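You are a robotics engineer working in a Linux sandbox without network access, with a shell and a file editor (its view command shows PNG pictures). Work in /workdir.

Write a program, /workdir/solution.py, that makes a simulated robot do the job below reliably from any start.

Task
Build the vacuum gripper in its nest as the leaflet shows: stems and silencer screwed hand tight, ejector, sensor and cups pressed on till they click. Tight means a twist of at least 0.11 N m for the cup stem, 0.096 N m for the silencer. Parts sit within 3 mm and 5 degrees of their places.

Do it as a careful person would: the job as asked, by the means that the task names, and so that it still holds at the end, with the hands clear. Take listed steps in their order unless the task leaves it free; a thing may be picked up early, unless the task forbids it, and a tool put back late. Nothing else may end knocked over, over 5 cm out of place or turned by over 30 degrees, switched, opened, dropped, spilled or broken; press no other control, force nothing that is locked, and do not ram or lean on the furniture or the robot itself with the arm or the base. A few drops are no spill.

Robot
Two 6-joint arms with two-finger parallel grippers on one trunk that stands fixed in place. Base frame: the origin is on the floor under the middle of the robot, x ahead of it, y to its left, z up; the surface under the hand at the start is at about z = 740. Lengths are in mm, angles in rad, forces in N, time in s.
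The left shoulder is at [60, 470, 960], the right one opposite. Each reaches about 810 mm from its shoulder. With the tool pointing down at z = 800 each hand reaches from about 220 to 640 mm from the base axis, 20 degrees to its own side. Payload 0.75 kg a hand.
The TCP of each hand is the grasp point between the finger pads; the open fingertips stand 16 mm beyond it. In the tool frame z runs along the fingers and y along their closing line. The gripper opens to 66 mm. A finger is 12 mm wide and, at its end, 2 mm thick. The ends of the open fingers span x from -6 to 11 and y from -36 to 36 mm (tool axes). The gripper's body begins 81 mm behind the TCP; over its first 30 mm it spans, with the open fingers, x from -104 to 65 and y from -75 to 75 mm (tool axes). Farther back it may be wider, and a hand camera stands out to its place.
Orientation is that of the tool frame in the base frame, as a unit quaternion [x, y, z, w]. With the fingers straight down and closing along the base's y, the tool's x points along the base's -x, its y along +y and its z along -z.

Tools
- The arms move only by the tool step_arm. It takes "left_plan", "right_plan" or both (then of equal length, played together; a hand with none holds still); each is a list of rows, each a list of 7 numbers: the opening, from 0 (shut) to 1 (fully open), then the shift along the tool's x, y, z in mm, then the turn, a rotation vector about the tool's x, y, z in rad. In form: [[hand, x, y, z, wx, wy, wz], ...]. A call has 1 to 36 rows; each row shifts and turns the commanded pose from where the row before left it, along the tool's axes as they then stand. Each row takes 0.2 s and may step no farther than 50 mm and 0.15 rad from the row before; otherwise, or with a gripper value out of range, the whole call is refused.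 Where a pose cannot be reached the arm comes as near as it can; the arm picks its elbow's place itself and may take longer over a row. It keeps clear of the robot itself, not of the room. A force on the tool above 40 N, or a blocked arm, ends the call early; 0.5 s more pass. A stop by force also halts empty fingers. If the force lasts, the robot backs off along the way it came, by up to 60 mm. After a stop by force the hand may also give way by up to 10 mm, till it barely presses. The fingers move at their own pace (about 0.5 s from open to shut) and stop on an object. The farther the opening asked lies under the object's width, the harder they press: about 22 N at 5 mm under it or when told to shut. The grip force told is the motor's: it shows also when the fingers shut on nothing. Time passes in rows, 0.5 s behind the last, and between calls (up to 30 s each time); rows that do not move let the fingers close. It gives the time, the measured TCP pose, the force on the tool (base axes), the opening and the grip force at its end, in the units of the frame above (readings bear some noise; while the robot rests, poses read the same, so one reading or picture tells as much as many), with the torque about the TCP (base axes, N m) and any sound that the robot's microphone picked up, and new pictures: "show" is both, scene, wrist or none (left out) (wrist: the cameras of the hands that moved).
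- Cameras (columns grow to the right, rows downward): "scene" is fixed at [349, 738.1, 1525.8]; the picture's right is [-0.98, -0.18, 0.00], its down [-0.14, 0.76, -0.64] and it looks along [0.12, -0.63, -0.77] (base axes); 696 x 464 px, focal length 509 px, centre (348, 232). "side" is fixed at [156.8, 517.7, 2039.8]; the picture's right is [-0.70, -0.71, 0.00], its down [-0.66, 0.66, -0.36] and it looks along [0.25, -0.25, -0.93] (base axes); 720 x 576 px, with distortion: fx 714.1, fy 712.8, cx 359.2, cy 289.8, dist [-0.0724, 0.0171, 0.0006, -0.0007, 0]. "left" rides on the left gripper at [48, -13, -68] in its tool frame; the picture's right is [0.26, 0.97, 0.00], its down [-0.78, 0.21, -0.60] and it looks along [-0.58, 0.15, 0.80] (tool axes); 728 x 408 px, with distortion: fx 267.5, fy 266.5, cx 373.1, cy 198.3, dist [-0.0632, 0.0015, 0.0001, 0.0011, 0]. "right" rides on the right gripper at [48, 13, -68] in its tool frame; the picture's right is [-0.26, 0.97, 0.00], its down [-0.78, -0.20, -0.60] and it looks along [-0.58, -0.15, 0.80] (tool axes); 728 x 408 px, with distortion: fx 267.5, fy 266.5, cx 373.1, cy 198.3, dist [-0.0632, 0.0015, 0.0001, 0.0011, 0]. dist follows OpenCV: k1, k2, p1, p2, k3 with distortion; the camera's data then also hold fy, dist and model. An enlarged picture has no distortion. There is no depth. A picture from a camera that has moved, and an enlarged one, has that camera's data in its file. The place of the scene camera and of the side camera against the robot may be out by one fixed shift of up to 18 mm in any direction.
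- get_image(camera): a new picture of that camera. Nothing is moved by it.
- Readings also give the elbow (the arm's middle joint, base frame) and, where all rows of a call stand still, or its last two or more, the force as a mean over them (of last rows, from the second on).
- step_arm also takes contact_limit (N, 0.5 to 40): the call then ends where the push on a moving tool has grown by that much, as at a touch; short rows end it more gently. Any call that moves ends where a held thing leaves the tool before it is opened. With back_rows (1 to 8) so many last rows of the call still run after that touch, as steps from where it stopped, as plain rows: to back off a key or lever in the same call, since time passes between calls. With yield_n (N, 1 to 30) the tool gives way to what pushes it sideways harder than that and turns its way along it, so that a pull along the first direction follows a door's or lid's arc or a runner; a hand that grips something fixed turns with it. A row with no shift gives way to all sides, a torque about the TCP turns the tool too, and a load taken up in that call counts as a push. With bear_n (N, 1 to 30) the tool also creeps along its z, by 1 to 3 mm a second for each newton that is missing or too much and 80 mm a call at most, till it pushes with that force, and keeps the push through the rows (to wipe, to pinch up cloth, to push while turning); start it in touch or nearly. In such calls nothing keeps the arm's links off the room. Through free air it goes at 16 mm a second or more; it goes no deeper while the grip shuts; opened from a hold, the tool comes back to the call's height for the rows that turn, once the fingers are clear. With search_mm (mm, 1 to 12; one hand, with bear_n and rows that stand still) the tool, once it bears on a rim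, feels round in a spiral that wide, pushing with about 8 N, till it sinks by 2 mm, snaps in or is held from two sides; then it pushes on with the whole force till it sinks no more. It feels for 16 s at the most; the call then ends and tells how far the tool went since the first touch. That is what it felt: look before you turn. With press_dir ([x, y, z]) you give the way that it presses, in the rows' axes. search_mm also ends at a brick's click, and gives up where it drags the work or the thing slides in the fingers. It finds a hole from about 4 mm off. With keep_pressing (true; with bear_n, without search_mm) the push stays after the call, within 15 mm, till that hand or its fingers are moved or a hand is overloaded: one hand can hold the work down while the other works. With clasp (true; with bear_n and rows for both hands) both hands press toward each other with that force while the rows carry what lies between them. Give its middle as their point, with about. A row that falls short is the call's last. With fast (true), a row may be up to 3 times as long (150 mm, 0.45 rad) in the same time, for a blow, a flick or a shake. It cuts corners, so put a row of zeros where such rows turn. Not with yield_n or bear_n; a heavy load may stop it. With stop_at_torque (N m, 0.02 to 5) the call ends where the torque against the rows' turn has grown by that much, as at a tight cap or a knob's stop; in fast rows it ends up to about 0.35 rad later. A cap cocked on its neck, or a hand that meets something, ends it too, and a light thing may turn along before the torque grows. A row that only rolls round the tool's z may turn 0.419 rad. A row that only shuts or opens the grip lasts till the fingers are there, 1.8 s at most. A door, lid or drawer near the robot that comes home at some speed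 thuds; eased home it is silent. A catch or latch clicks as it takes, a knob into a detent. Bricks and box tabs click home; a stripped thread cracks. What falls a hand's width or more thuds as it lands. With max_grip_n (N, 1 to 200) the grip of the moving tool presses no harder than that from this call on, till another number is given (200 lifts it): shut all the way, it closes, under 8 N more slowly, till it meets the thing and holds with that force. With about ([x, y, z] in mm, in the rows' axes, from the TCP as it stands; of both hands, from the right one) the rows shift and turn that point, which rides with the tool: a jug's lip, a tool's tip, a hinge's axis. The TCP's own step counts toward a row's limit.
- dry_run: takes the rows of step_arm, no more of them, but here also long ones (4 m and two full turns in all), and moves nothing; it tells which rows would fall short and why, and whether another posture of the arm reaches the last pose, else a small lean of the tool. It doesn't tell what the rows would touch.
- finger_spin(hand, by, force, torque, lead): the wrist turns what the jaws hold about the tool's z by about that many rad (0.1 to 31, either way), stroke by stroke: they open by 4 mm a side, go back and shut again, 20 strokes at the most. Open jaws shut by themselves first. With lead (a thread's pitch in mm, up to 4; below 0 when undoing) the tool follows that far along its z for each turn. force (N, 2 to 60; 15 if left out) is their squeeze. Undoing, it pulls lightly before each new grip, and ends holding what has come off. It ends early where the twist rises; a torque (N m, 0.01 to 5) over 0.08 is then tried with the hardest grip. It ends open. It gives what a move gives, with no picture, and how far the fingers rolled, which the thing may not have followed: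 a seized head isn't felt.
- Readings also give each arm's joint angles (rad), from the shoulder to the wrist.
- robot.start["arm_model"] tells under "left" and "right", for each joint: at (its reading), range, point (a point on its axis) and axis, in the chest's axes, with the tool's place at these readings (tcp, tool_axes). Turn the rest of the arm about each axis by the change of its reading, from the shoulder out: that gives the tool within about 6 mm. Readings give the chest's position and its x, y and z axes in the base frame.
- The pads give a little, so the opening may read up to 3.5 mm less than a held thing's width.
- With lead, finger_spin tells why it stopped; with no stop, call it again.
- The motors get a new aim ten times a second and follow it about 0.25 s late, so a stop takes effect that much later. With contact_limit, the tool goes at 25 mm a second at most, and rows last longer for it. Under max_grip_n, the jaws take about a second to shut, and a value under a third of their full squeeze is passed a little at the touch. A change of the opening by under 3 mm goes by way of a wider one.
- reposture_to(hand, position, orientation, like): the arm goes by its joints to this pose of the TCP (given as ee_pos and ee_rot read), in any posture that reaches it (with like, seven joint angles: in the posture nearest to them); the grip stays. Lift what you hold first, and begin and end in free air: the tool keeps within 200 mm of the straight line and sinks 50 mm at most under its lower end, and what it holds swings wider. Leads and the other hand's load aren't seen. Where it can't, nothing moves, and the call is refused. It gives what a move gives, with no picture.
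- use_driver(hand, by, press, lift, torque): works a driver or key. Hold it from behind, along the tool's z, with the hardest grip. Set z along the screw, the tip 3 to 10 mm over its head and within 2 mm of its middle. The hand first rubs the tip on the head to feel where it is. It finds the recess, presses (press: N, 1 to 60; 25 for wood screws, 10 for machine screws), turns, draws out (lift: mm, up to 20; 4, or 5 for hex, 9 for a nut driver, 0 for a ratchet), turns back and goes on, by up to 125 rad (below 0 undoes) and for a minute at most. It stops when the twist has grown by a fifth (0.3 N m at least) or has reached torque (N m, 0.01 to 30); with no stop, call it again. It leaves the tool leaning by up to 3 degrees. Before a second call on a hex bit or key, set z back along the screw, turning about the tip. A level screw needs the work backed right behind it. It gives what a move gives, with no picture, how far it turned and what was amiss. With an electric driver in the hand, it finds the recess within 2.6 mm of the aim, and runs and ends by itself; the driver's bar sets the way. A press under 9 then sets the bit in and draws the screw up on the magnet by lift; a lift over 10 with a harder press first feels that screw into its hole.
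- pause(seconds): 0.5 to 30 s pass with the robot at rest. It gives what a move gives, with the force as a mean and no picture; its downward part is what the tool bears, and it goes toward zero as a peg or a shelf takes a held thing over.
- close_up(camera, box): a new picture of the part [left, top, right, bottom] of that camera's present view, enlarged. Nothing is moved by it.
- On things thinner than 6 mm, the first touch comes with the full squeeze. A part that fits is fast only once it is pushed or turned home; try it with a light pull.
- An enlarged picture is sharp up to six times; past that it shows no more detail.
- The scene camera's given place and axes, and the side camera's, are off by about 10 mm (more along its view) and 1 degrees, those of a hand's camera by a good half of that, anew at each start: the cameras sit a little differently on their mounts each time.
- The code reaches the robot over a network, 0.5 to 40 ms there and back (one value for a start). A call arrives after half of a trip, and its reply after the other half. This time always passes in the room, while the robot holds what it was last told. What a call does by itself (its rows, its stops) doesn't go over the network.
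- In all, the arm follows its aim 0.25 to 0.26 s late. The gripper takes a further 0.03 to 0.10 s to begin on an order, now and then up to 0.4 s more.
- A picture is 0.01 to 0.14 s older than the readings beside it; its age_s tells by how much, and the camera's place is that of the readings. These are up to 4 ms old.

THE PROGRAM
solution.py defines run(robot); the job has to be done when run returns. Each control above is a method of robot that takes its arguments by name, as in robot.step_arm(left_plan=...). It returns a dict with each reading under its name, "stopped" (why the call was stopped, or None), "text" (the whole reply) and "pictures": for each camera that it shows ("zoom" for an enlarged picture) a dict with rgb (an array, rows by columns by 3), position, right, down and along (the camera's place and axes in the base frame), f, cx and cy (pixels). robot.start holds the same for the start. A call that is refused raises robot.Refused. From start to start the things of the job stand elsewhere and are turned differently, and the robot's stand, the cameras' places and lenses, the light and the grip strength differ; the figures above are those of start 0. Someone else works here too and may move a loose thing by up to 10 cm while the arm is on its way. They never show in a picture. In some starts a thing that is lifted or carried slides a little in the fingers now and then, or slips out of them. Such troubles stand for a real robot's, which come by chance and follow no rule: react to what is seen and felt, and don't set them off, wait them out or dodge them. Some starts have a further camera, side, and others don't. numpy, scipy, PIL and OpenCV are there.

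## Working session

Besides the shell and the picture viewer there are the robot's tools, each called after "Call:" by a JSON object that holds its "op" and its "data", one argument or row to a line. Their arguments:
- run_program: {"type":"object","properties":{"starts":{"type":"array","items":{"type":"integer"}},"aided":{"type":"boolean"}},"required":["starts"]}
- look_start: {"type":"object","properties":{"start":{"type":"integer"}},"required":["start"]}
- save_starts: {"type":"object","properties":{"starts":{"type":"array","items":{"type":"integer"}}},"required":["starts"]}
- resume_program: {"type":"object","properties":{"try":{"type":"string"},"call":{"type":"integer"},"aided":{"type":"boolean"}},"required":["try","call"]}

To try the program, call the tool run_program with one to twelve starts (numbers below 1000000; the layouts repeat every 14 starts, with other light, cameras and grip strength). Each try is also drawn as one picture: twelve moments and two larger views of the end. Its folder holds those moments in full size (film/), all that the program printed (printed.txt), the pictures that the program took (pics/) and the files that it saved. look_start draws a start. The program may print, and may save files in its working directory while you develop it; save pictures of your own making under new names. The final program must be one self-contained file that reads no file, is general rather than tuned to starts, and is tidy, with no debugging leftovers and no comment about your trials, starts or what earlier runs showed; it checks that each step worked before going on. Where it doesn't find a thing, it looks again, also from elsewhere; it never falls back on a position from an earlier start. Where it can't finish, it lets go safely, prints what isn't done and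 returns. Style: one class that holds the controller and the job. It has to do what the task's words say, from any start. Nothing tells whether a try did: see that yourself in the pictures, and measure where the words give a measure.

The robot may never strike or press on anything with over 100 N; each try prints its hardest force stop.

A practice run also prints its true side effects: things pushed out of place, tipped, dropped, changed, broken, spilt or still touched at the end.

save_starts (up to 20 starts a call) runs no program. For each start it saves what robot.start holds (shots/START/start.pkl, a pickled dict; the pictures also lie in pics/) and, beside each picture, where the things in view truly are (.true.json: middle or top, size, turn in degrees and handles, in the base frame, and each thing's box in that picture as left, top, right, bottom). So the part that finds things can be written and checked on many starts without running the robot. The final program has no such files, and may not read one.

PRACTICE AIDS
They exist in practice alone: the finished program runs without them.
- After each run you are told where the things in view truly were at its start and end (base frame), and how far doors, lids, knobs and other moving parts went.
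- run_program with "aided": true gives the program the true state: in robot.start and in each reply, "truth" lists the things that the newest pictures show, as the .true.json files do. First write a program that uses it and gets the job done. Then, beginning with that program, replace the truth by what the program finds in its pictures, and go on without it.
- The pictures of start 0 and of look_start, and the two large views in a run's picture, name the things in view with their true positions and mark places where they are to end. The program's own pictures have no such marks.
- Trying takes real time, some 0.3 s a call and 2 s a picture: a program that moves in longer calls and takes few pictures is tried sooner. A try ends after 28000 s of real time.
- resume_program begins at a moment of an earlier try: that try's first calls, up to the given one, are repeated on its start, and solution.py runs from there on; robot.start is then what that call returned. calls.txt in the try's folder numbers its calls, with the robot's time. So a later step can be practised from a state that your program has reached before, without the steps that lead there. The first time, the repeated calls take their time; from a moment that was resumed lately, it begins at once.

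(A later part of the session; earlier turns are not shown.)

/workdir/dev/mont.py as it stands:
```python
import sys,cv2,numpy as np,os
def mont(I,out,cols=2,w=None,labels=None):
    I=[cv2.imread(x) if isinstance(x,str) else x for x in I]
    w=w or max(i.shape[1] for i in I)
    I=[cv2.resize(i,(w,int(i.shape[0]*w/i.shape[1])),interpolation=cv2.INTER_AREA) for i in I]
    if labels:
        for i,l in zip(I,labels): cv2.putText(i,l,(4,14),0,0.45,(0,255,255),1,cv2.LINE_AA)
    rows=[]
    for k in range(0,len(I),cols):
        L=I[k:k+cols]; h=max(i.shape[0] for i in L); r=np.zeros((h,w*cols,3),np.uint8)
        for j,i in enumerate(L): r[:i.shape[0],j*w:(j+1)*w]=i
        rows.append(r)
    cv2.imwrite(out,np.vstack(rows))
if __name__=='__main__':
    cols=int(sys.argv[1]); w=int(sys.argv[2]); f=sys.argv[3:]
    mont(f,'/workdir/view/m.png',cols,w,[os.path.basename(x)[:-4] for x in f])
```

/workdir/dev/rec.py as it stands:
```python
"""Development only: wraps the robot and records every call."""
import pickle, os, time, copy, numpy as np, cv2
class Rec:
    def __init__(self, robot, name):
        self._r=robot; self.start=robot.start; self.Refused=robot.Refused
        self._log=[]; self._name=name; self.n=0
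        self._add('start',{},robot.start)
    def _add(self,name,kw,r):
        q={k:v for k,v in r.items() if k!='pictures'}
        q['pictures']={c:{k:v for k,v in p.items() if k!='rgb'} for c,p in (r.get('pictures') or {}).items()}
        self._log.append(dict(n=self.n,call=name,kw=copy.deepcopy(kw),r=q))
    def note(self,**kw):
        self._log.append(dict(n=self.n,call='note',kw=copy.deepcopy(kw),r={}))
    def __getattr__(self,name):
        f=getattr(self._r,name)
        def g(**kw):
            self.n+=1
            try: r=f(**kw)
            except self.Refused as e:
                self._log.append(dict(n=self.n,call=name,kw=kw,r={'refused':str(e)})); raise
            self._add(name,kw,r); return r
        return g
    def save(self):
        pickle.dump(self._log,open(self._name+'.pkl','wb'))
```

View /workdir/view/m.png

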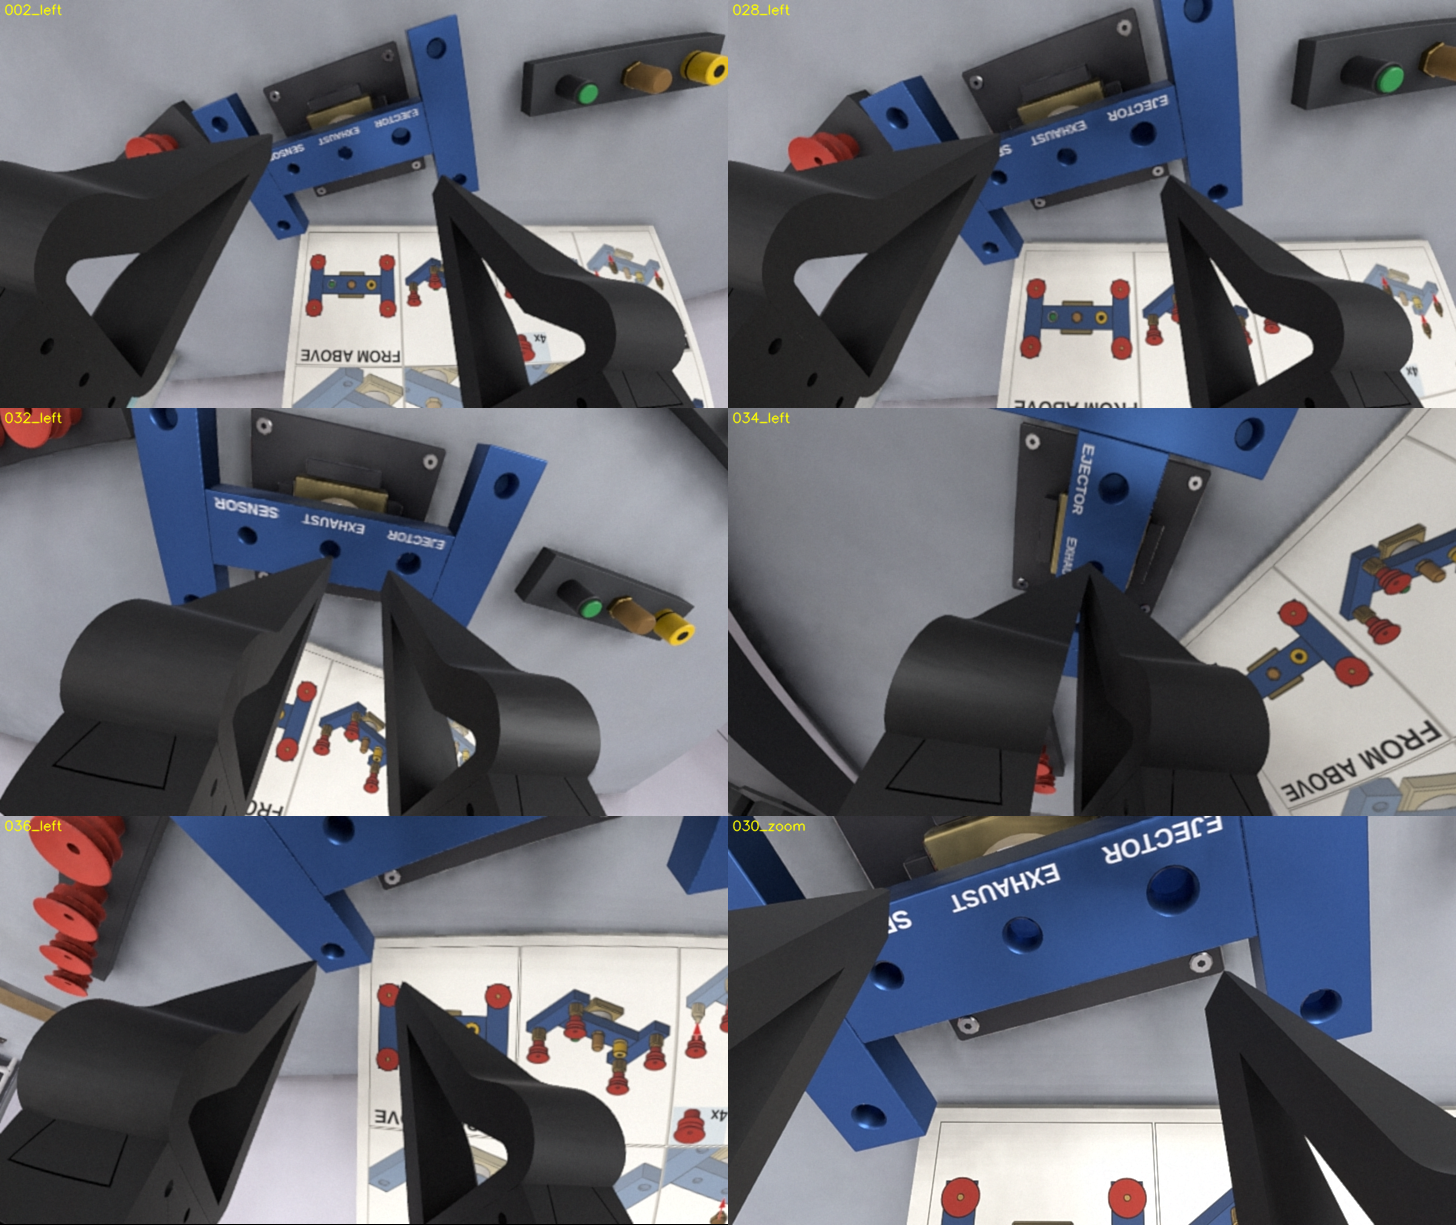

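```bash
cd /workdir; cat > dev/kin.py <<'EOF'
import numpy as np
from scipy.spatial.transform import Rotation as Ro
def rot(v):
    return Ro.from_rotvec(v).as_matrix()
class Arm:
    def __init__(s,start,h):
        m=start['arm_model'][h]; J=[0,1,3,4,5,6]
        s.at=np.array(m['at'])[J]; s.range=np.array(m['range'])[J]; s.pt=np.array(m['point'])[J]+[0,0,960]
        s.ax=np.array(m['axis'])[J]; s.ax/=np.linalg.norm(s.ax,axis=1)[:,None]
        s.tcp=np.array(m['tcp'])+[0,0,960]; u,_,v=np.linalg.svd(np.array(m['tool_axes']).T); s.R=u@v
    def fk(s,q,jac=False):
        R=np.eye(3);t=np.zeros(3);A=[];P=[]
        for i in range(6):
            A.append(R@s.ax[i]);P.append(R@s.pt[i]+t)
            Q=rot(s.ax[i]*(q[i]-s.at[i])); t=t+R@(s.pt[i]-Q@s.pt[i]); R=R@Q
        p=R@s.tcp+t
        if jac:
            A=np.array(A);return p,R@s.R,np.vstack([np.cross(A,p-np.array(P)).T,A.T])
        return p,R@s.R
    def ik(s,p,R,q):
        q=np.array(q,float)
        for _ in range(50):
            a,A,J=s.fk(q,True); e=np.r_[p-a,Ro.from_matrix(R@A.T).as_rotvec()]
            d=np.linalg.lstsq(J,e,rcond=None)[0]; q+=d*min(1,.3/(abs(d).max()+1e-12))
            if abs(d).max()<1e-8: break
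        return q
def Q(r,h): return np.array(r[h+'_joint angles'])[[0,1,3,4,5,6]]
def pose(r,h): return np.array(r[h+'_ee_pos']), Ro.from_quat(r[h+'_ee_rot']).as_matrix()
EOF
python3 - <<'EOF'
import sys; sys.path.insert(0,'dev')
import pickle,numpy as np,json,cv2
from kin import *
np.set_printoptions(precision=1,suppress=True,linewidth=200)
L=pickle.load(open('runs/003_start0/log.pkl','rb'))
arm=Arm(L[0]['r'],'left')
p,R=pose(L[0]['r'],'left')
np.set_printoptions(precision=2)
print(arm.fk(np.zeros(6)))
np.set_printoptions(precision=1)
for e in L:
    if e['call']=='step_arm':
        for r in e['kw']['left_plan']:
            p=p+R@np.array(r[1:4]); R=R@rot(r[4:7])
        q=Q(e['r'],'left'); qc=arm.ik(p,R,q); a,A=pose(e['r'],'left')
        print(e['n'],'qc',(qc*1000).round(0),'q-qc',(q-qc)*1000,'fk-read',arm.fk(q)[0]-a)
# frame geometry
c=json.load(open('runs/002_start0/pics/006_zoom.json'))
K=np.array([[c['f'],0,c['cx']],[0,c['f'],c['cy']],[0,0,1]])
X=np.array([[64,-93,0],[-64,-93,0],[64,93,0],[-64,93,0]],float)
U=np.array([[253,28],[543,61],[140.5,368],[471,409]],float)
H=cv2.getPerspectiveTransform(U.astype('f'),X[:,:2].astype('f'))
for u in [(238,75),(337,89),(430,100),(535,113),(159,309),(270,322),(366,333),(477,351),(278,54),(502,81),(373,128),(351,205),(328,287),(186,342),(432,375),(264,54),(292,54),(361,128),(385,128),(338,205),(365,205),(311,287),(346,287)]:
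    print(u,cv2.perspectiveTransform(np.array([[u]],float),H)[0,0],end='; ')
EOF
```

```text
(array([ 119.55,  469.96, 1759.72]), array([[ 1.,  0., -0.],
       [-0.,  1., -0.],
       [ 0.,  0.,  1.]]))
2 qc [ 598.  692. 1057.    0. 1393.   74.] q-qc [ 3.7  2.7 -5.6  1.9  9.6  5. ] fk-read [ 0.  -0.1 -0.6]
3 qc [ 598.  692. 1057.    0. 1393.   74.] q-qc [ 3.7  2.7 -5.6  1.9  7.6  5. ] fk-read [ 0.2 -0.5 -0.5]
4 qc [ 597.  696. 1050.    0. 1396.   73.] q-qc [ 2.7  0.2 -3.2  1.9  4.8  6. ] fk-read [0.4 0.4 0.2]
5 qc [ 596.  699. 1044.    0. 1399.   72.] q-qc [ 2.8 -1.4  0.2  1.9  2.   5.1] fk-read [0.3 0.1 0.1]
6 qc [ 595.  703. 1037.    0. 1402.   71.] q-qc [ 3.8  0.1 -2.4  1.9  5.1  4.1] fk-read [-0.5  0.1  0.2]
7 qc [ 594.  707. 1031.    0. 1405.   70.] q-qc [ 2.9  0.5 -0.9  1.9  3.2  3.2] fk-read [-0.1 -0.  -0.7]
8 qc [ 593.  710. 1024.    0. 1408.   69.] q-qc [ 3.9  1.9 -6.3  1.9  4.2  4.2] fk-read [ 0.  -0.2  0.1]
9 qc [ 592.  714. 1018.    0. 1411.   68.] q-qc [ 3.   2.2 -5.7  2.   4.3  4.3] fk-read [ 0.   0.3 -0.4]
10 qc [ 593.  710. 1024.    0. 1408.   69.] q-qc [  1.9   5.9 -13.3   1.9   7.2   3.2] fk-read [ 0.2  0.2 -0.1]
11 qc [ 594.  707. 1031.    0. 1405.   70.] q-qc [  0.9   9.5 -19.9   1.9  10.2   2.2] fk-read [ 0.1  0.3 -0. ]
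12 qc [ 595.  703. 1037.    0. 1402.   71.] q-qc [ -0.2  13.1 -19.4   1.9  12.1   1.1] fk-read [-0.1  0.3  0. ]
13 qc [ 596.  699. 1044.    0. 1399.   72.] q-qc [ -1.2  17.6 -15.8   1.9   9.    0.1] fk-read [ 0.2  0.1 -0.2]
14 qc [ 597.  696. 1050.    0. 1396.   73.] q-qc [ -2.3  21.2 -15.2   1.9  10.8  -1. ] fk-read [-0.   0.1 -0.2]
15 qc [ 598.  692. 1057.    0. 1393.   74.] q-qc [ -3.3  24.7 -16.6   1.9   9.6  -2. ] fk-read [ 0.4  0.1 -0.3]
16 qc [ 598.  691. 1053.    0. 1399.   74.] q-qc [ -3.3  25.2 -10.5   1.9   4.1  -2. ] fk-read [0.3 0.1 0.2]
17 qc [ 598.  689. 1048.    0. 1405.   74.] q-qc [-3.3 26.7 -4.4  1.9  2.5 -2. ] fk-read [-0.2  0.4 -0.6]
18 qc [ 598.  688. 1044.    0. 1410.   74.] q-qc [-3.3 28.1 -2.2  1.9 -0.1 -2. ] fk-read [ 0.1  0.3 -0.2]
19 qc [ 598.  687. 1040.    0. 1416.   74.] q-qc [-3.3 29.5 -1.9  1.9  1.2 -2. ] fk-read [ 0.2 -0.1 -0.6]
20 qc [ 598.  685. 1036.    0. 1421.   74.] q-qc [-3.3 28.8  1.4  1.9  0.5 -2. ] fk-read [ 0.3  0.4 -0.1]
21 qc [ 598.  687. 1040.    0. 1416.   74.] q-qc [-3.3 27.5 -4.9  1.9  6.2 -1. ] fk-read [0.4 0.3 0.3]
22 qc [ 598.  688. 1044.    0. 1410.   74.] q-qc [-3.3 26.1 -9.2  1.9 10.9 -1. ] fk-read [0.2 0.4 0.1]
23 qc [ 598.  689. 1048.    0. 1405.   74.] q-qc [ -3.3  24.7 -11.4   1.9   7.5  -1. ] fk-read [ 0.3  0.5 -0.2]
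24 qc [ 598.  691. 1053.    0. 1399.   74.] q-qc [ -3.3  23.2 -14.5   1.9   9.1  -1. ] fk-read [0.3 0.2 0. ]
25 qc [ 598.  692. 1057.    0. 1393.   74.] q-qc [-3.3 21.7 -9.6  1.9  7.6 -1. ] fk-read [ 0.5  0.2 -0.7]
26 qc [ 593.  835.  962.    0. 1345.   69.] q-qc [ 2.1 -2.4  1.2  1.9  8.9  3.4] fk-read [ 0.4  0.4 -0.2]
29 qc [ 593.  835.  962.    0. 1345.  592.] q-qc [ 2.1  0.6 -1.7  1.5  4.  -4.1] fk-read [-0.2  0.5 -0.5]
31 qc [ 593.  835.  962.   -1. 1344. -978.] q-qc [ 2.   7.9 -7.2 -1.3  2.5  2.4] fk-read [-0.1 -0.1 -0.1]
33 qc [ 647.  748. 1185.   13.  685.  -24.] q-qc [ -1.3  32.  -12.3  -2.6  10.5   3.2] fk-read [-0.4 -0.1 -0.6]
(238, 75) [ 63.8 -64.2]; (337, 89) [ 20.3 -62.7]; (430, 100) [-19.9 -62.6]; (535, 113) [-65.2 -62.1]; (159, 309) [64.4 64.2]; (270, 322) [20.3 63.9]; (366, 333) [-17.7  63.5]; (477, 351) [-61.7  65.7]; (278, 54) [ 49.7 -79.2]; (502, 81) [-48.4 -78.4]; (373, 128) [  0.8 -43. ]; (351, 205) [1.3 0.2]; (328, 287) [ 1.6 43.4]; (186, 342) [50.  78.3]; (432, 375) [-46.6  79.6]; (264, 54) [ 55.7 -78.3]; (292, 54) [ 43.8 -80.1]; (361, 128) [  5.8 -42.2]; (385, 128) [ -4.2 -43.7]; (338, 205) [6.5 1. ]; (365, 205) [-4.3 -0.7]; (311, 287) [ 8.3 44.4]; (346, 287) [-5.4 42.4]; 
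```

```bash
cd /workdir; cat > dev/vis.py <<'EOF'
import numpy as np, cv2, json
from scipy.spatial import ConvexHull
from scipy.spatial.transform import Rotation as Ro
def rot(v): return cv2.Rodrigues(np.asarray(v,float))[0]
def rotvec(R): return Ro.from_matrix(R).as_rotvec()
def se3(R=None,t=(0,0,0)):
    T=np.eye(4); T[:3,3]=t
    if R is not None: T[:3,:3]=R
    return T
def twist(x): return se3(rot(x[3:6]),x[:3])
def untwist(T): return np.r_[T[:3,3],rotvec(T[:3,:3])]
def inv(T): return se3(T[:3,:3].T,-T[:3,:3].T@T[:3,3])
def app(T,P): return P@T[:3,:3].T+T[:3,3]
def unit(v): return v/np.maximum(np.linalg.norm(v,axis=-1,keepdims=True),1e-12)
def load(path):
    p=json.load(open(path+'.json')); p['rgb']=cv2.imread(path+'.png')[...,::-1].copy(); return p
class View:
    OFF=-0.5
    def __init__(s,p):
        s.rgb=np.asarray(p['rgb'],np.float32); s.h,s.w=s.rgb.shape[:2]
        s.f=np.array([p['f'],p.get('fy',p['f'])],float); s.c=np.array([p['cx'],p['cy']],float)+s.OFF
        s.dist=np.array(p.get('dist',np.zeros(5)),float)
        u,_,v=np.linalg.svd(np.array([p['right'],p['down'],p['along']]).T); s.T=se3(u@v,p['position'])
    def project(s,P):
        z=np.maximum(P[...,2],1e-3); x=P[...,0]/z; y=P[...,1]/z; k1,k2,p1,p2,k3=s.dist
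        r=np.minimum(x*x+y*y,3.5); g=1+r*(k1+r*(k2+r*k3))
        return np.stack([x*g+2*p1*x*y+p2*(r+2*x*x),y*g+p1*(r+2*y*y)+2*p2*x*y],-1)*s.f+s.c
    def rays(s,uv):
        uv=np.atleast_2d(np.array(uv,float)); P=np.c_[(uv-s.c)/s.f,np.ones(len(uv))]
        for _ in range(30): P[:,:2]+=(uv-s.project(P))/s.f
        return unit(P)
    def inside(s,u,m=2): return (u[...,0]>m)&(u[...,0]<s.w-1-m)&(u[...,1]>m)&(u[...,1]<s.h-1-m)
def planes(V):
    e=ConvexHull(V).equations; return e[np.unique(e.round(4),axis=0,return_index=True)[1]]
def hits(E,c,P,grow=-0.25,reach=1.0):
    """Which segments from c to the points P pass through the convex solid E."""
    a=E[:,:3]@c+E[:,3]-grow; b=(P-c)@E[:,:3].T
    with np.errstate(divide='ignore',invalid='ignore'): t=-a/b
    lo=np.where(b<0,t,0).max(1); hi=np.where(b>0,t,reach).min(1)
    return np.maximum(lo,0)<np.minimum(hi,reach)
class Box:
    def __init__(s,lo,hi):
        s.lo=np.array(lo,float); s.hi=np.array(hi,float)
        s.solids=[np.vstack([np.c_[np.eye(3),-s.hi],np.c_[-np.eye(3),s.lo]])]
    def contour(s,c,step):
        out=[]
        for k in range(3):
            i,j=(k+1)%3,(k+2)%3; n=max(2,int((s.hi[k]-s.lo[k])/step)); t=np.linspace(s.lo[k]+1,s.hi[k]-1,n)
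            for a in(-1,1):
                for b in(-1,1):
                    P=np.zeros((n,3)); P[:,k]=t; P[:,i]=s.hi[i] if a>0 else s.lo[i]; P[:,j]=s.hi[j] if b>0 else s.lo[j]
                    fa=a*(c[i]-P[0,i])>0; fb=b*(c[j]-P[0,j])>0
                    if not(fa or fb): continue
                    N=np.zeros((n,3)); N[:,i]=a; N[:,j]=b
                    out.append((P,np.tile(np.eye(3)[k],(n,1)),N,np.full(n,fa!=fb)))
        return out
def circle(x,y,z,r,step):
    n=max(12,int(2*np.pi*r/step)); a=np.arange(n)*2*np.pi/n; N=np.c_[np.cos(a),np.sin(a),0*a]
    return N*r+[x,y,z],np.c_[-N[:,1],N[:,0],0*a],N
class Ring:
    solids=[]
    def __init__(s,x,y,z,r): s.p=(x,y,z,r)
    def contour(s,c,step):
        P,T,N=circle(*s.p,step/2); return [(P,T,-N,np.zeros(len(P),bool))]
def outline(shapes,c,step):
    L=[x for s in shapes for x in s.contour(c,step)]
    P,T,N,S=[np.concatenate(x) for x in zip(*L)]
    ok=np.ones(len(P),bool)
    for s in shapes:
        for E in s.solids: ok&=~hits(E,c,P)
    P,T,N,S=P[ok],T[ok],N[ok],S[ok]
    W=np.cross(T,P-c); W=unit(W*np.sign((W*N).sum(1))[:,None])
    for s in shapes:
        for E in s.solids: S&=~hits(E,c,P+W*0.8,0,9)
    return P,T,W,S
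def profiles(img,u,n,L):
    s=np.arange(-L,L+.1,0.5); t=np.c_[-n[:,1],n[:,0]]; acc=0
    for k in(-1,0,1):
        g=(u[:,None]+s[None,:,None]*n[:,None]+k*t[:,None]).astype(np.float32)
        acc=acc+cv2.remap(img,g[...,0],g[...,1],cv2.INTER_LINEAR,borderMode=cv2.BORDER_REPLICATE)
    return s,acc/3
def edges(img,u,n,L,floor,signed=False):
    s,p=profiles(img,u,n,L+2.5)
    d=p[:,:-4]-p[:,4:]; s=s[2:-2]
    g=np.maximum(d,0) if signed else np.linalg.norm(d,axis=2)
    peak=(g[:,1:-1]>=g[:,:-2])&(g[:,1:-1]>g[:,2:])
    sc=np.where(peak,g[:,1:-1]*np.exp(-.5*(s[1:-1]/L)**2),0); k=sc.argmax(1)+1; i=np.arange(len(u))
    a,b,c=g[i,k-1],g[i,k],g[i,k+1]
    off=s[k]+0.25*(a-c)/np.minimum(a-2*b+c,-1e-9)
    return off,(sc.max(1)>0)&(b>floor),b
def blue(rgb):
    return np.clip(((rgb[...,2]-rgb[...,0])/(rgb[...,2]+rgb[...,0]+20)-.12)/.2,0,1).astype(np.float32)
def frame(p=None):
    d=dict(Y0=63,W=20,T=16,hx=49,hy=78,ey=43,sy=43,rs=6,rc=5.5,re=7,rn=5,X=64,Y=93); d.update(p or {}); g=type('G',(),d)
    return [Box((-g.X,g.Y0,-g.T),(g.X,g.Y,0)),Box((-g.X,-g.Y,-g.T),(g.X,-g.Y0,0)),Box((-g.W,-g.Y0,-g.T),(g.W,g.Y0,0))]+[Ring(a*g.hx,b*g.hy,0,g.rs) for a in(-1,1) for b in(-1,1)]+[Ring(0,0,0,g.rc),Ring(0,g.ey,0,g.re),Ring(0,-g.sy,0,g.rn)],d
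def fit(v,shapes,T,feat,sched,step=2.,hide=None,prior=None):
    """T: object in camera."""
    T0=T
    for L,coarse in sched:
        c=inv(T)[:3,3]; P,D,W,S=outline(shapes,c,step)
        Pc=app(T,P); u=v.project(Pc); ok=v.inside(u)&(Pc[:,2]>15)
        if coarse: ok&=S
        if hide is not None: ok&=~hide(Pc,u)
        P,D,W,S,u=P[ok],D[ok],W[ok],S[ok],u[ok]
        if len(P)<10: return T,None
        t=unit(v.project(app(T,P+.05*D))-u); n=np.c_[-t[:,1],t[:,0]]
        n*=np.sign(((v.project(app(T,P+.05*W))-u)*n).sum(1))[:,None]
        off,ok,g=edges(feat,u,n,L,.15,True) if coarse else edges(v.rgb,u,n,L,8)
        tot=len(P); P,n,m,S,g=P[ok],n[ok],(u+off[:,None]*n)[ok],S[ok],g[ok]
        if len(P)<10: return T,None
        for it in range(6):
            res=lambda X:((v.project(app(X,P))-m)*n).sum(1)
            r=res(T); J=np.stack([(res(twist(e*h)@T)-r)/h for e,h in zip(np.eye(6),[1e-3]*3+[1e-5]*3)],1)
            sg=max(L/3*.7**it,.3); w=1/(1+(r/sg)**2)**2/sg**2
            H=J.T@(w[:,None]*J); b=J.T@(w*r)
            if prior is not None: H=H+np.diag(1/prior**2); b=b+untwist(T@inv(T0))/prior**2
            T=twist(-np.linalg.solve(H+1e-9*np.eye(6),b))@T
    r=res(T)
    return T,dict(n=tot,good=(abs(r)<.7).sum(),rms=np.sqrt(np.mean(r[abs(r)<1]**2)),P=P,m=m,nrm=n,r=r,S=S,cov=np.linalg.inv(H),g=g)
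def draw(v,shapes,T,info=None,k=2):
    im=cv2.resize(v.rgb.astype(np.uint8)[...,::-1],None,fx=k,fy=k,interpolation=cv2.INTER_CUBIC)
    P,D,W,S=outline(shapes,inv(T)[:3,3],1.5); Pc=app(T,P)
    for u,s in zip(v.project(Pc)[Pc[:,2]>10],S[Pc[:,2]>10]):
        if abs(u).max()<5000: cv2.circle(im,tuple(np.round((u+.5)*k-.5).astype(int)),0,(0,255,255) if s else (255,255,0),-1)
    return im
EOF
python3 - <<'EOF'
import sys,time; sys.path.insert(0,'dev')
from vis import *
from mont import mont
np.set_printoptions(precision=2,suppress=True,linewidth=200)
F=se3(t=(524,150,794)); sh,_=frame(); I=[]
for f in '002_left 028_left 032_left 034_left 036_left 030_zoom'.split():
    v=View(load('runs/003_start0/pics/'+f)); t=time.time(); k=2 if 'zoom' in f else 1
    T,i=fit(v,sh,inv(v.T)@F,blue(v.rgb),[(40*k,1),(30*k,1),(20,1),(12,1),(6,1),(3,0),(2,0)],prior=np.array([10,10,10,.1,.1,.1]))
    C=F@inv(T); print(f,C[:3,3]-v.T[:3,3],np.degrees(rotvec(C[:3,:3]@v.T[:3,:3].T)),i['n'],i['good'],i['rms'],time.time()-t)
    I.append(draw(v,sh,T,k=1))
mont(I,'view/m.png',2)
EOF
```

```text
002_left [-1.01 15.46  8.17] [ 0.27  2.18 -2.49] 976 658 0.4177001817625646 0.10949420928955078
028_left [-1.55 15.81  8.7 ] [ 0.27  2.17 -2.42] 874 541 0.45485060833944735 0.09096932411193848
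032_left [-5.65 13.27  8.13] [ 0.38  2.37 -2.85] 872 487 0.4551606098775527 0.22871017456054688
034_left [ 9.16 14.63  6.  ] [-0.55  2.08 -2.03] 677 185 0.4249769378943179 0.13280844688415527
036_left [-1.17 18.35  0.79] [ 1.53  1.39 -1.96] 278 173 0.3955280461859005 0.07355451583862305
030_zoom [-1.05 14.85  8.69] [ 0.47  2.45 -2.34] 646 283 0.5146249274864819 0.16839170455932617
```

View /workdir/view/m.png

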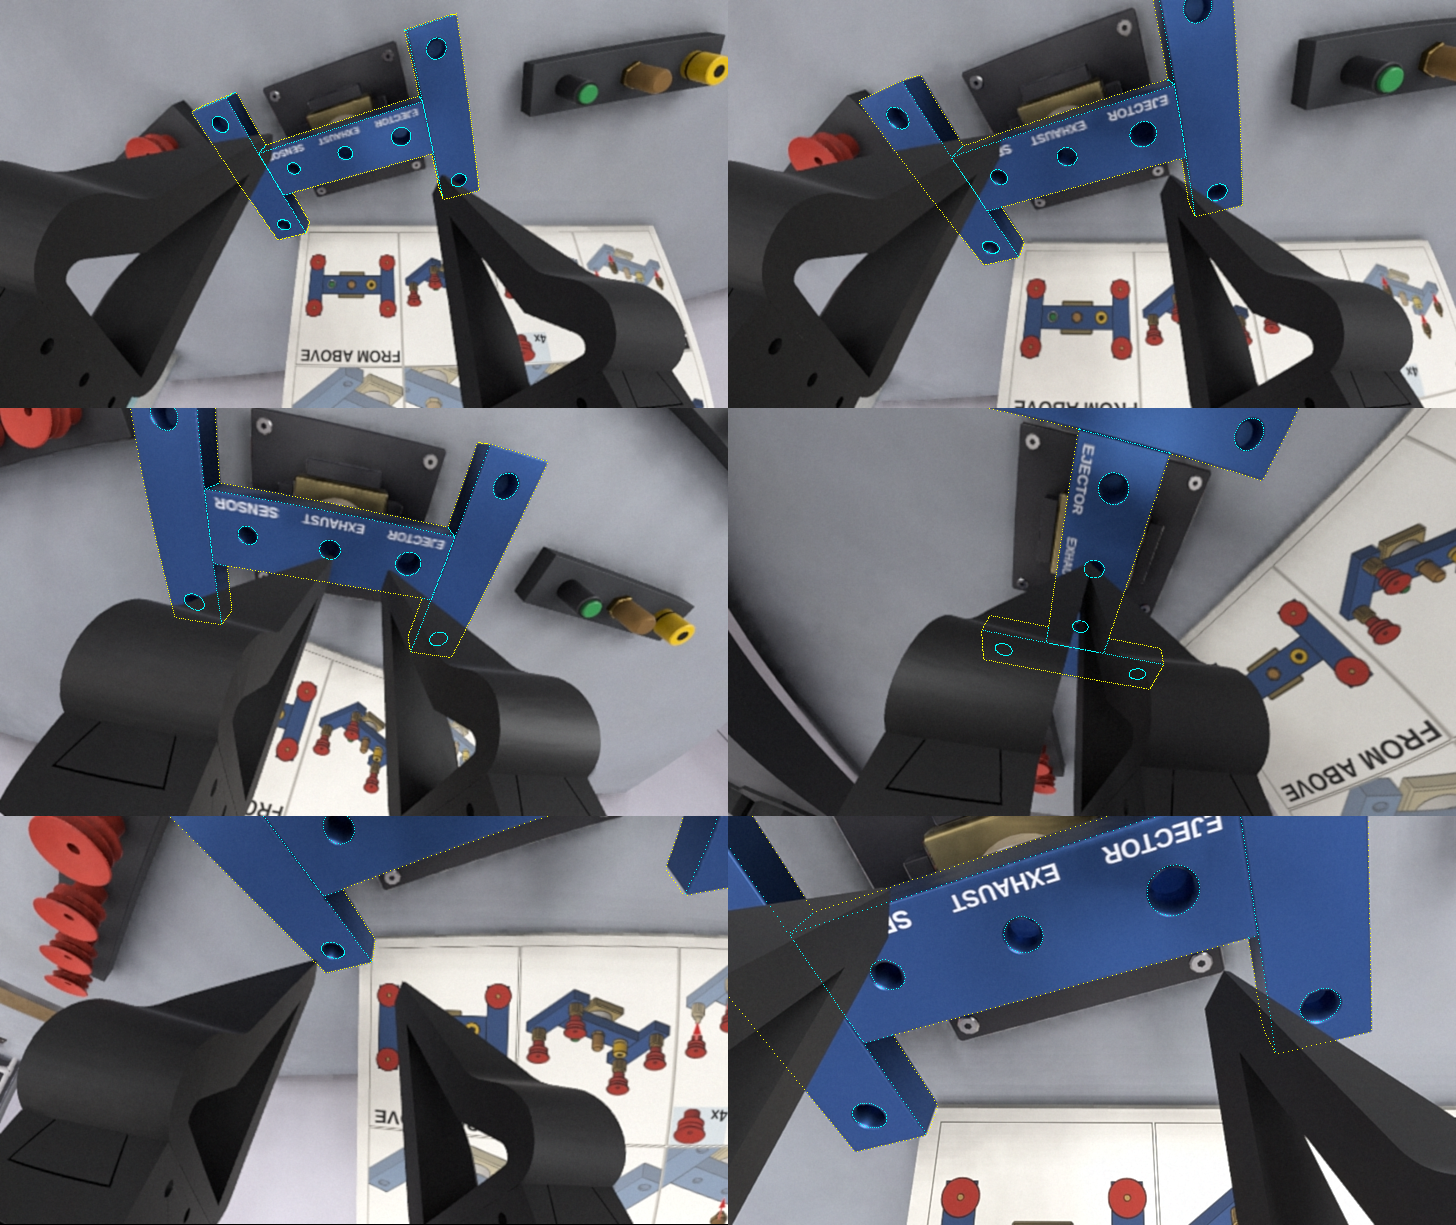

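```bash
cd /workdir; cat > dev/bot.py <<'EOF'
import numpy as np, cv2, pickle
from scipy.spatial.transform import Rotation as Ro
from rec import Rec
from vis import *
from kin import Arm,Q
np.set_printoptions(precision=2,suppress=True,linewidth=200)
def pose(r,h): return se3(Ro.from_quat(r[h+'_ee_rot']).as_matrix(),r[h+'_ee_pos'])
def ori(yaw,tilt): return (Ro.from_euler('z',yaw,degrees=True)*Ro.from_euler('y',180-tilt,degrees=True)).as_matrix()
def rows(A,B,g,mm=25,rad=0.1):
    w=rotvec(A[:3,:3].T@B[:3,:3]); d=B[:3,3]-A[:3,3]
    n=int(max(1,np.ceil(np.linalg.norm(d)/mm),np.ceil(np.linalg.norm(w)/rad))); out=[];R=A[:3,:3]
    for i in range(n):
        out.append([g,*map(float,R.T@d/n),*map(float,w/n)]); R=R@rot(w/n)
    return out
class Bot:
    def __init__(s,robot):
        s.rb=Rec(robot,'log'); s.r=robot.start; s.cmd={h:pose(s.r,h) for h in('left','right')}; s.g={'left':1.,'right':1.}
    def go(s,h,p,R=None,g=None,mm=25,rad=.1,**kw):
        B=se3(s.cmd[h][:3,:3] if R is None else R,p)
        if g is not None: s.g[h]=g
        L=rows(s.cmd[h],B,s.g[h],mm,rad)
        while len(L)>36: s.rb.step_arm(**{h+'_plan':L[:36]}); L=L[36:]
        s.r=s.rb.step_arm(**{h+'_plan':L},**kw); s.cmd[h]=B
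        if s.r['stopped']: print('STOP',s.r['stopped'])
        return s.r
    def zoom(s,cam,box): return s.rb.close_up(camera=cam,box=[int(x) for x in box])['pictures']['zoom']
EOF
cat > solution.py <<'EOF'
import sys, os, time; sys.path.insert(0,'/workdir/dev')
from bot import *
def run(robot):
    b=Bot(robot); rng=np.random.default_rng(0); t0=time.time()
    b.go('right',[330,-330,980],ori(20,0))
    sh=np.array([60,470.])
    k=0
    for x,y,z in [(480,170,930),(470,240,860),(474,228,835),(540,230,850),(524,150,840),(474,80,840),(500,110,900),(560,80,845),(540,120,870),(430,150,900)]:
        az=np.degrees(np.arctan2(y-470,x-60)); D=np.hypot(x-60,y-470)
        for dy,tl in [(0,0),(35,12),(-35,20)]:
            tl=max(tl,np.degrees(np.arcsin(np.clip((D-575)/200/np.cos(np.radians(dy)),0,.6))))
            b.go('left',[x,y,z],ori(az+dy,tl),show='wrist'); k+=1
            if k%5==0: b.zoom('left',[190,10,550,210])
    print(time.time()-t0)
    b.go('left',[500,300,900],ori(-10,0))
    T=[t for t in robot.start['truth'] if t['name'] in('silencer','ejector cartridge','vacuum sensor')]+[t for t in robot.start['truth'] if t['name']=='cup stem'][1:2]
    for t in T:
        c=np.array(t['centre'])+[0,-14,0]
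        b.go('left',c+[0,0,90],ori(0,0))
        b.go('left',c+[-5,0,50],ori(0,0),show='wrist'); b.zoom('left',[280,50,460,190])
        b.go('left',c+[0,0,40],ori(0,30),show='wrist'); b.zoom('left',[280,50,460,190])
        b.go('left',c+[0,0,90],ori(0,0))
    b.go('left',[400,250,900],ori(-30,0))
    for x,y,z,yaw,tl in [(400,-40,920,45,0),(420,20,880,50,15),(450,50,860,55,28),(400,0,860,60,20),(430,60,900,40,25),(380,30,900,70,5)]:
        b.go('right',[x,y,z],ori(yaw,tl),show='wrist')
    c=np.array([495,-74,773.])
    b.go('right',c+[0,0,90],ori(10,0),show='wrist')
    b.go('right',c+[-5,0,50],ori(10,0),show='wrist'); b.zoom('right',[260,30,480,190])
    b.go('right',c+[0,0,40],ori(10,35),show='wrist'); b.zoom('right',[260,30,480,190])
    b.go('right',[380,-100,900],ori(90,0))
    b.go('left',[400,200,880],ori(0,0),g=.33)
    b.go('right',[400,-20,900],ori(90,55),show='both'); b.zoom('right',[240,90,500,280])
    b.go('left',[400,200,880],ori(-90,0),g=.33);  b.zoom('right',[240,90,500,280])
    print(time.time()-t0)
    b.rb.save()
EOF
```

```text
(no output)
```

Call:
{"op": "run_program", "data": {
  "starts": [0],
  "aided": true
}}

```text
start 0: the program ran to its end; ended at 130 s after 80 calls; force stops 0; side effects: none; picture: runs/004_start0/film.png
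truly, at the start (base frame, mm): silencer middle [539.0, 382.0, 770.0], turned -95.0 degrees; ejector cartridge middle [544.0, 436.0, 764.0], turned -95.0 degrees; vacuum sensor middle [535.0, 329.0, 766.0], turned -95.0 degrees; cup stem middle [414.0, 479.0, 771.0], turned -101.0 degrees; cup stem middle [404.0, 432.0, 771.0], turned -101.0 degrees; cup stem middle [395.0, 385.0, 771.0], turned -101.0 degrees; cup stem middle [385.0, 337.0, 771.0], turned -101.0 degrees; suction cup middle [479.0, -10.0, 773.0], turned -76.0 degrees; suction cup middle [495.0, -74.0, 773.0], turned -76.0 degrees; suction cup middle [510.0, -138.0, 773.0], turned -76.0 degrees; suction cup middle [526.0, -202.0, 773.0], turned -76.0 degrees; cup holder middle [502.0, -106.0, 752.0], turned -76.0 degrees; gripper frame middle [524.0, 150.0, 771.0], turned -90.0 degrees; stem holder middle [399.0, 408.0, 749.0], turned -101.0 degrees; fittings holder middle [539.0, 382.0, 749.0], turned -95.0 degrees
truly, at the end (base frame, mm): silencer middle [560.0, 383.0, 770.0], turned -96.0 degrees; ejector cartridge middle [564.0, 436.0, 764.0], turned -95.0 degrees; vacuum sensor middle [554.0, 328.0, 766.0], turned -96.0 degrees; cup stem middle [414.0, 478.0, 771.0], turned -102.0 degrees; cup stem middle [404.0, 430.0, 771.0], turned -101.0 degrees; cup stem middle [394.0, 384.0, 771.0], turned -99.0 degrees; cup stem middle [385.0, 337.0, 771.0], turned -102.0 degrees; suction cup middle [479.0, -10.0, 773.0], turned -76.0 degrees; suction cup middle [495.0, -74.0, 773.0], turned -76.0 degrees; suction cup middle [510.0, -138.0, 773.0], turned -76.0 degrees; suction cup middle [526.0, -202.0, 773.0], turned -76.0 degrees; gripper frame middle [524.0, 150.0, 771.0], turned -90.0 degrees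; cup holder middle [502.0, -106.0, 752.0], turned -76.0 degrees; stem holder middle [399.0, 408.0, 749.0], turned -101.0 degrees; fittings holder middle [560.0, 383.0, 749.0], turned -95.0 degrees; leaflet middle [768.0, 229.0, 873.0], turned -108.0 degrees
111.15644097328186
201.34526443481445
```

```bash
cd /workdir/runs/004*; ls pics | grep png | tr '\n' ' '
```

```text
000_left.png 000_right.png 000_scene.png 000_side.png 002_left.png 004_left.png 005_left.png 007_left.png 008_left.png 009_zoom.png 010_left.png 012_left.png 013_left.png 014_left.png 016_left.png 017_zoom.png 018_left.png 019_left.png 021_left.png 022_left.png 023_left.png 025_zoom.png 026_left.png 027_left.png 028_left.png 030_left.png 031_left.png 032_zoom.png 033_left.png 035_left.png 036_left.png 037_left.png 039_left.png 040_zoom.png 041_left.png 042_left.png 044_left.png 045_left.png 046_left.png 048_zoom.png 051_left.png 053_zoom.png 054_left.png 055_zoom.png 058_left.png 060_zoom.png 061_left.png 062_zoom.png 065_left.png 067_zoom.png 068_left.png 069_zoom.png 073_left.png 074_zoom.png 075_left.png 076_zoom.png 080_right.png 081_right.png 082_right.png 084_right.png 085_right.png 086_right.png 087_right.png 089_right.png 090_zoom.png 091_right.png 092_zoom.png 096_right.png 096_scene.png 097_zoom.png 099_zoom.png 
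```

```bash
cd /workdir/runs/004*/pics; python3 /workdir/dev/mont.py 3 520 053_zoom.png 055_zoom.png 060_zoom.png 062_zoom.png 067_zoom.png 069_zoom.png 074_zoom.png 076_zoom.png 090_zoom.png 092_zoom.png 097_zoom.png 099_zoom.png
```

```text
(no output)
```

View /workdir/view/m.png

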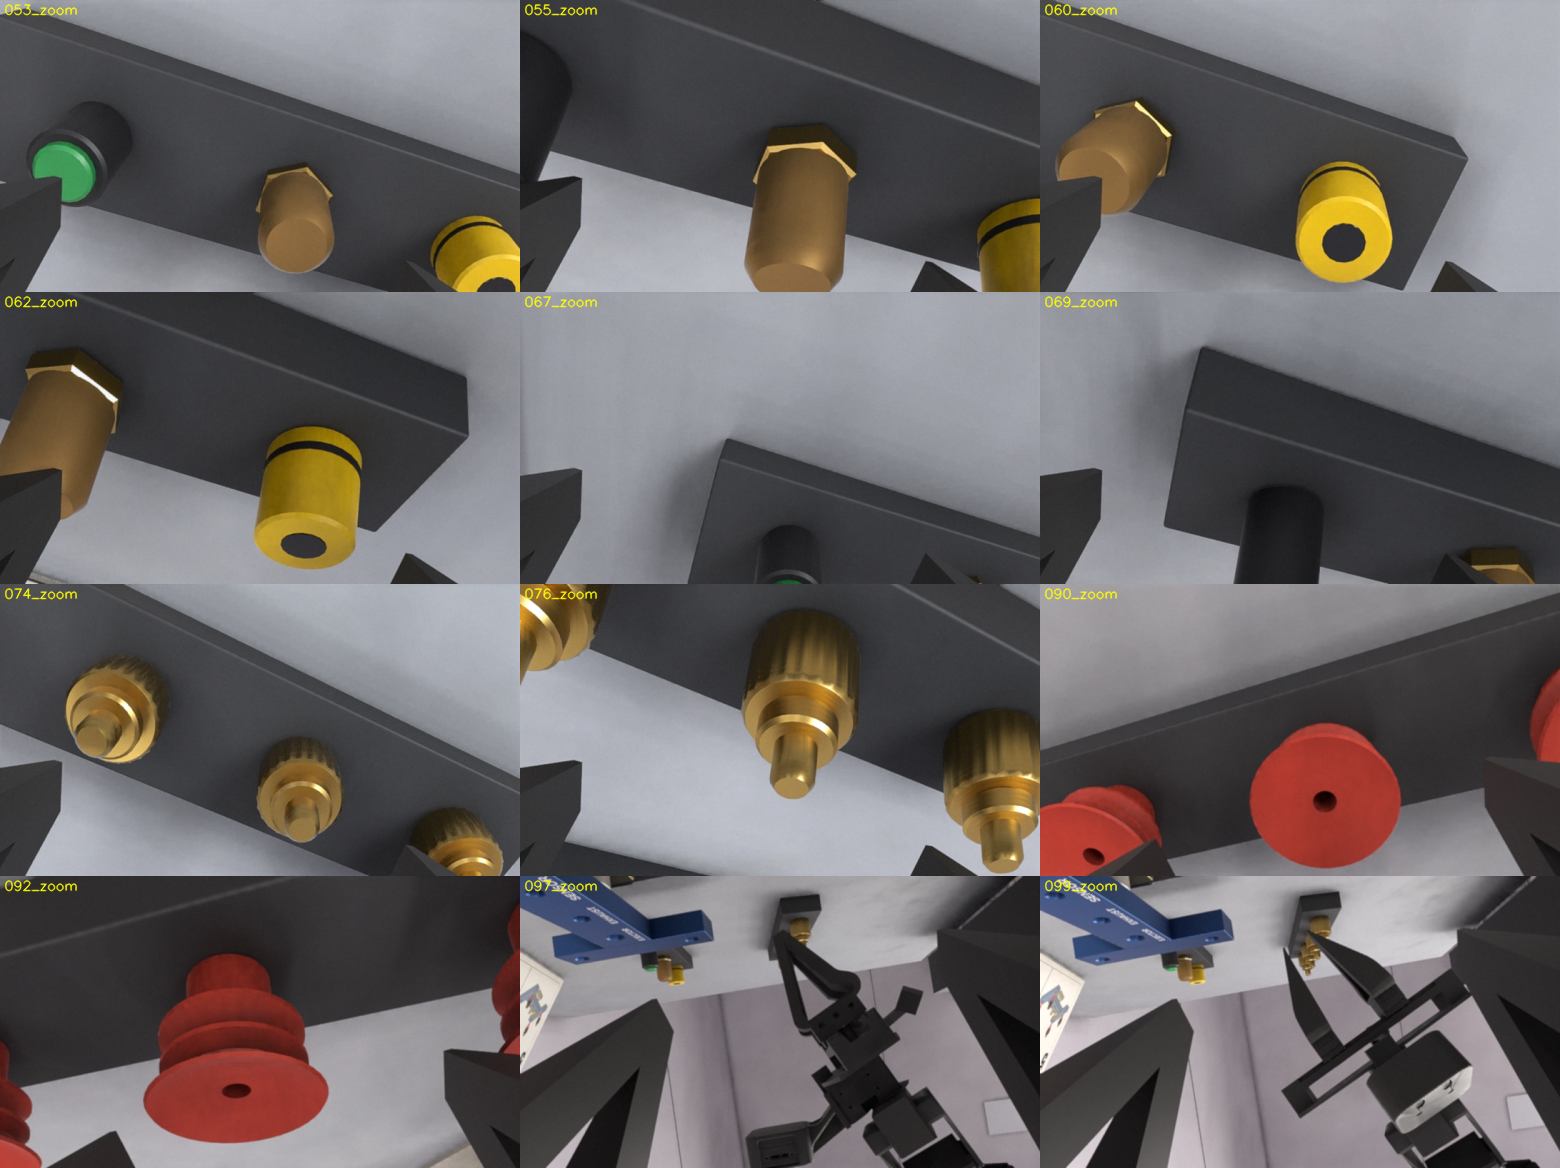

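```bash
cd /workdir; cat > dev/data.py <<'EOF'
import pickle,glob,os
from vis import *
from kin import Q,Arm
def dataset(run):
    """pictures of a run with the readings beside them"""
    d=glob.glob(f'/workdir/runs/{run}*')[0]; L=pickle.load(open(d+'/log.pkl','rb'))
    files=sorted(f[:-4] for f in glob.glob(d+'/pics/*.png'))
    metas={f:json.load(open(f+'.json')) for f in files}; out=[]; last=None; used=set()
    for e in L:
        if 'left_ee_pos' in e['r']: last=e['r']
        for c,p in e['r'].get('pictures',{}).items():
            for f in files:
                m=metas[f]
                if f not in used and f.endswith(c) and np.allclose(m['position'],p['position']) and m['f']==p['f'] and m['cx']==p['cx'] and m.get('age_s')==p.get('age_s'):
                    used.add(f); out.append(dict(file=f,name=os.path.basename(f),cam=e['kw']['camera'] if c=='zoom' else c,zoom=c=='zoom',r=last,n=e['n'],truth=e['r'].get('truth'))); break
    return L,out
EOF
python3 - <<'EOF'
import sys,time; sys.path.insert(0,'dev')
from data import *
np.set_printoptions(precision=2,suppress=True,linewidth=200)
F=se3(t=(524,150,794)); sh,par=frame()
L,D=dataset('004')
D=[d for d in D if d['cam']=='left' and 2<=int(d['name'][:3])<=48]
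for d in D:
    v=d['v']=View(load(d['file'])); k=2 if d['zoom'] else 1
    T0=inv(v.T)@se3(t=(0,-12,-5))@F
    d['T'],d['i']=fit(v,sh,T0,blue(v.rgb),[(40*k,1),(30*k,1),(20,1),(12,1),(6,1),(3,0),(2,0)],prior=np.array([10,10,10,.1,.1,.1]))
# coordinate search over the dimensions
def score(par,sub):
    sh,_=frame(par); s=0
    for d in sub:
        T,i=fit(d['v'],sh,d['T'],None,[(2,0)],step=3)
        s+=np.sum(np.exp(-.5*(i['r']/.5)**2))
    return s
sub=[d for d in D if d['zoom']]+D[0:6:2]
for rep in range(2):
  for k in ['T','Y0','W','hx','hy','ey','sy','rs','rc','re','rn','X']:
    c=par[k]+np.array([-1,-.5,-.25,0,.25,.5,1])/(1+rep); s=[score({**par,k:x},sub) for x in c]; par[k]=c[np.argmax(s)]
    print(k,par[k],np.round(s))
  sh,_=frame(par)
  for d in sub: d['T'],d['i']=fit(d['v'],sh,d['T'],None,[(3,0),(2,0)])
print(par)
EOF
```

```text
T 16.5 [1755. 1789. 1813. 1847. 1898. 1932. 1914.]
Y0 63.0 [1603. 1790. 1892. 1932. 1924. 1905. 1649.]
W 20.0 [1576. 1652. 1842. 1932. 1866. 1711. 1511.]
hx 49.25 [1874. 1899. 1919. 1932. 1939. 1924. 1889.]
hy 78.0 [1856. 1889. 1918. 1939. 1933. 1928. 1887.]
ey 43.0 [1892. 1917. 1925. 1939. 1938. 1916. 1897.]
sy 43.5 [1933. 1931. 1933. 1939. 1944. 1945. 1937.]
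rs 6.0 [1876. 1935. 1944. 1945. 1907. 1861. 1813.]
rc 5.5 [1903. 1931. 1939. 1945. 1921. 1908. 1890.]
re 7.0 [1888. 1928. 1937. 1945. 1919. 1890. 1874.]
rn 4.75 [1932. 1952. 1954. 1945. 1940. 1931. 1913.]
X 64.0 [1887. 1934. 1954. 1954. 1931. 1897. 1832.]
T 16.625 [1928. 1975. 1993. 2008. 2016. 2014. 1996.]
Y0 63.25 [1836. 1934. 1963. 2016. 2023. 2029. 1989.]
W 20.0 [1690. 1921. 2010. 2029. 1994. 1937. 1755.]
hx 49.25 [1985. 2008. 2020. 2029. 2028. 2020. 1995.]
hy 78.25 [1970. 2001. 2018. 2029. 2032. 2034. 2021.]
ey 43.0 [2013. 2025. 2033. 2034. 2034. 2033. 2013.]
sy 43.0 [2040. 2037. 2037. 2034. 2033. 2032. 2028.]
rs 6.0 [2013. 2022. 2027. 2040. 2029. 2011. 1949.]
rc 5.5 [2027. 2035. 2036. 2040. 2038. 2026. 2004.]
re 6.75 [2030. 2043. 2040. 2040. 2038. 2018. 1986.]
rn 4.625 [2033. 2037. 2045. 2043. 2038. 2029. 2013.]
X 64.0 [2002. 2033. 2044. 2045. 2028. 2012. 1949.]
{'Y0': np.float64(63.25), 'W': np.float64(20.0), 'T': np.float64(16.625), 'hx': np.float64(49.25), 'hy': np.float64(78.25), 'ey': np.float64(43.0), 'sy': np.float64(43.0), 'rs': np.float64(6.0), 'rc': np.float64(5.5), 're': np.float64(6.75), 'rn': np.float64(4.625), 'X': np.float64(64.0), 'Y': 93}
```

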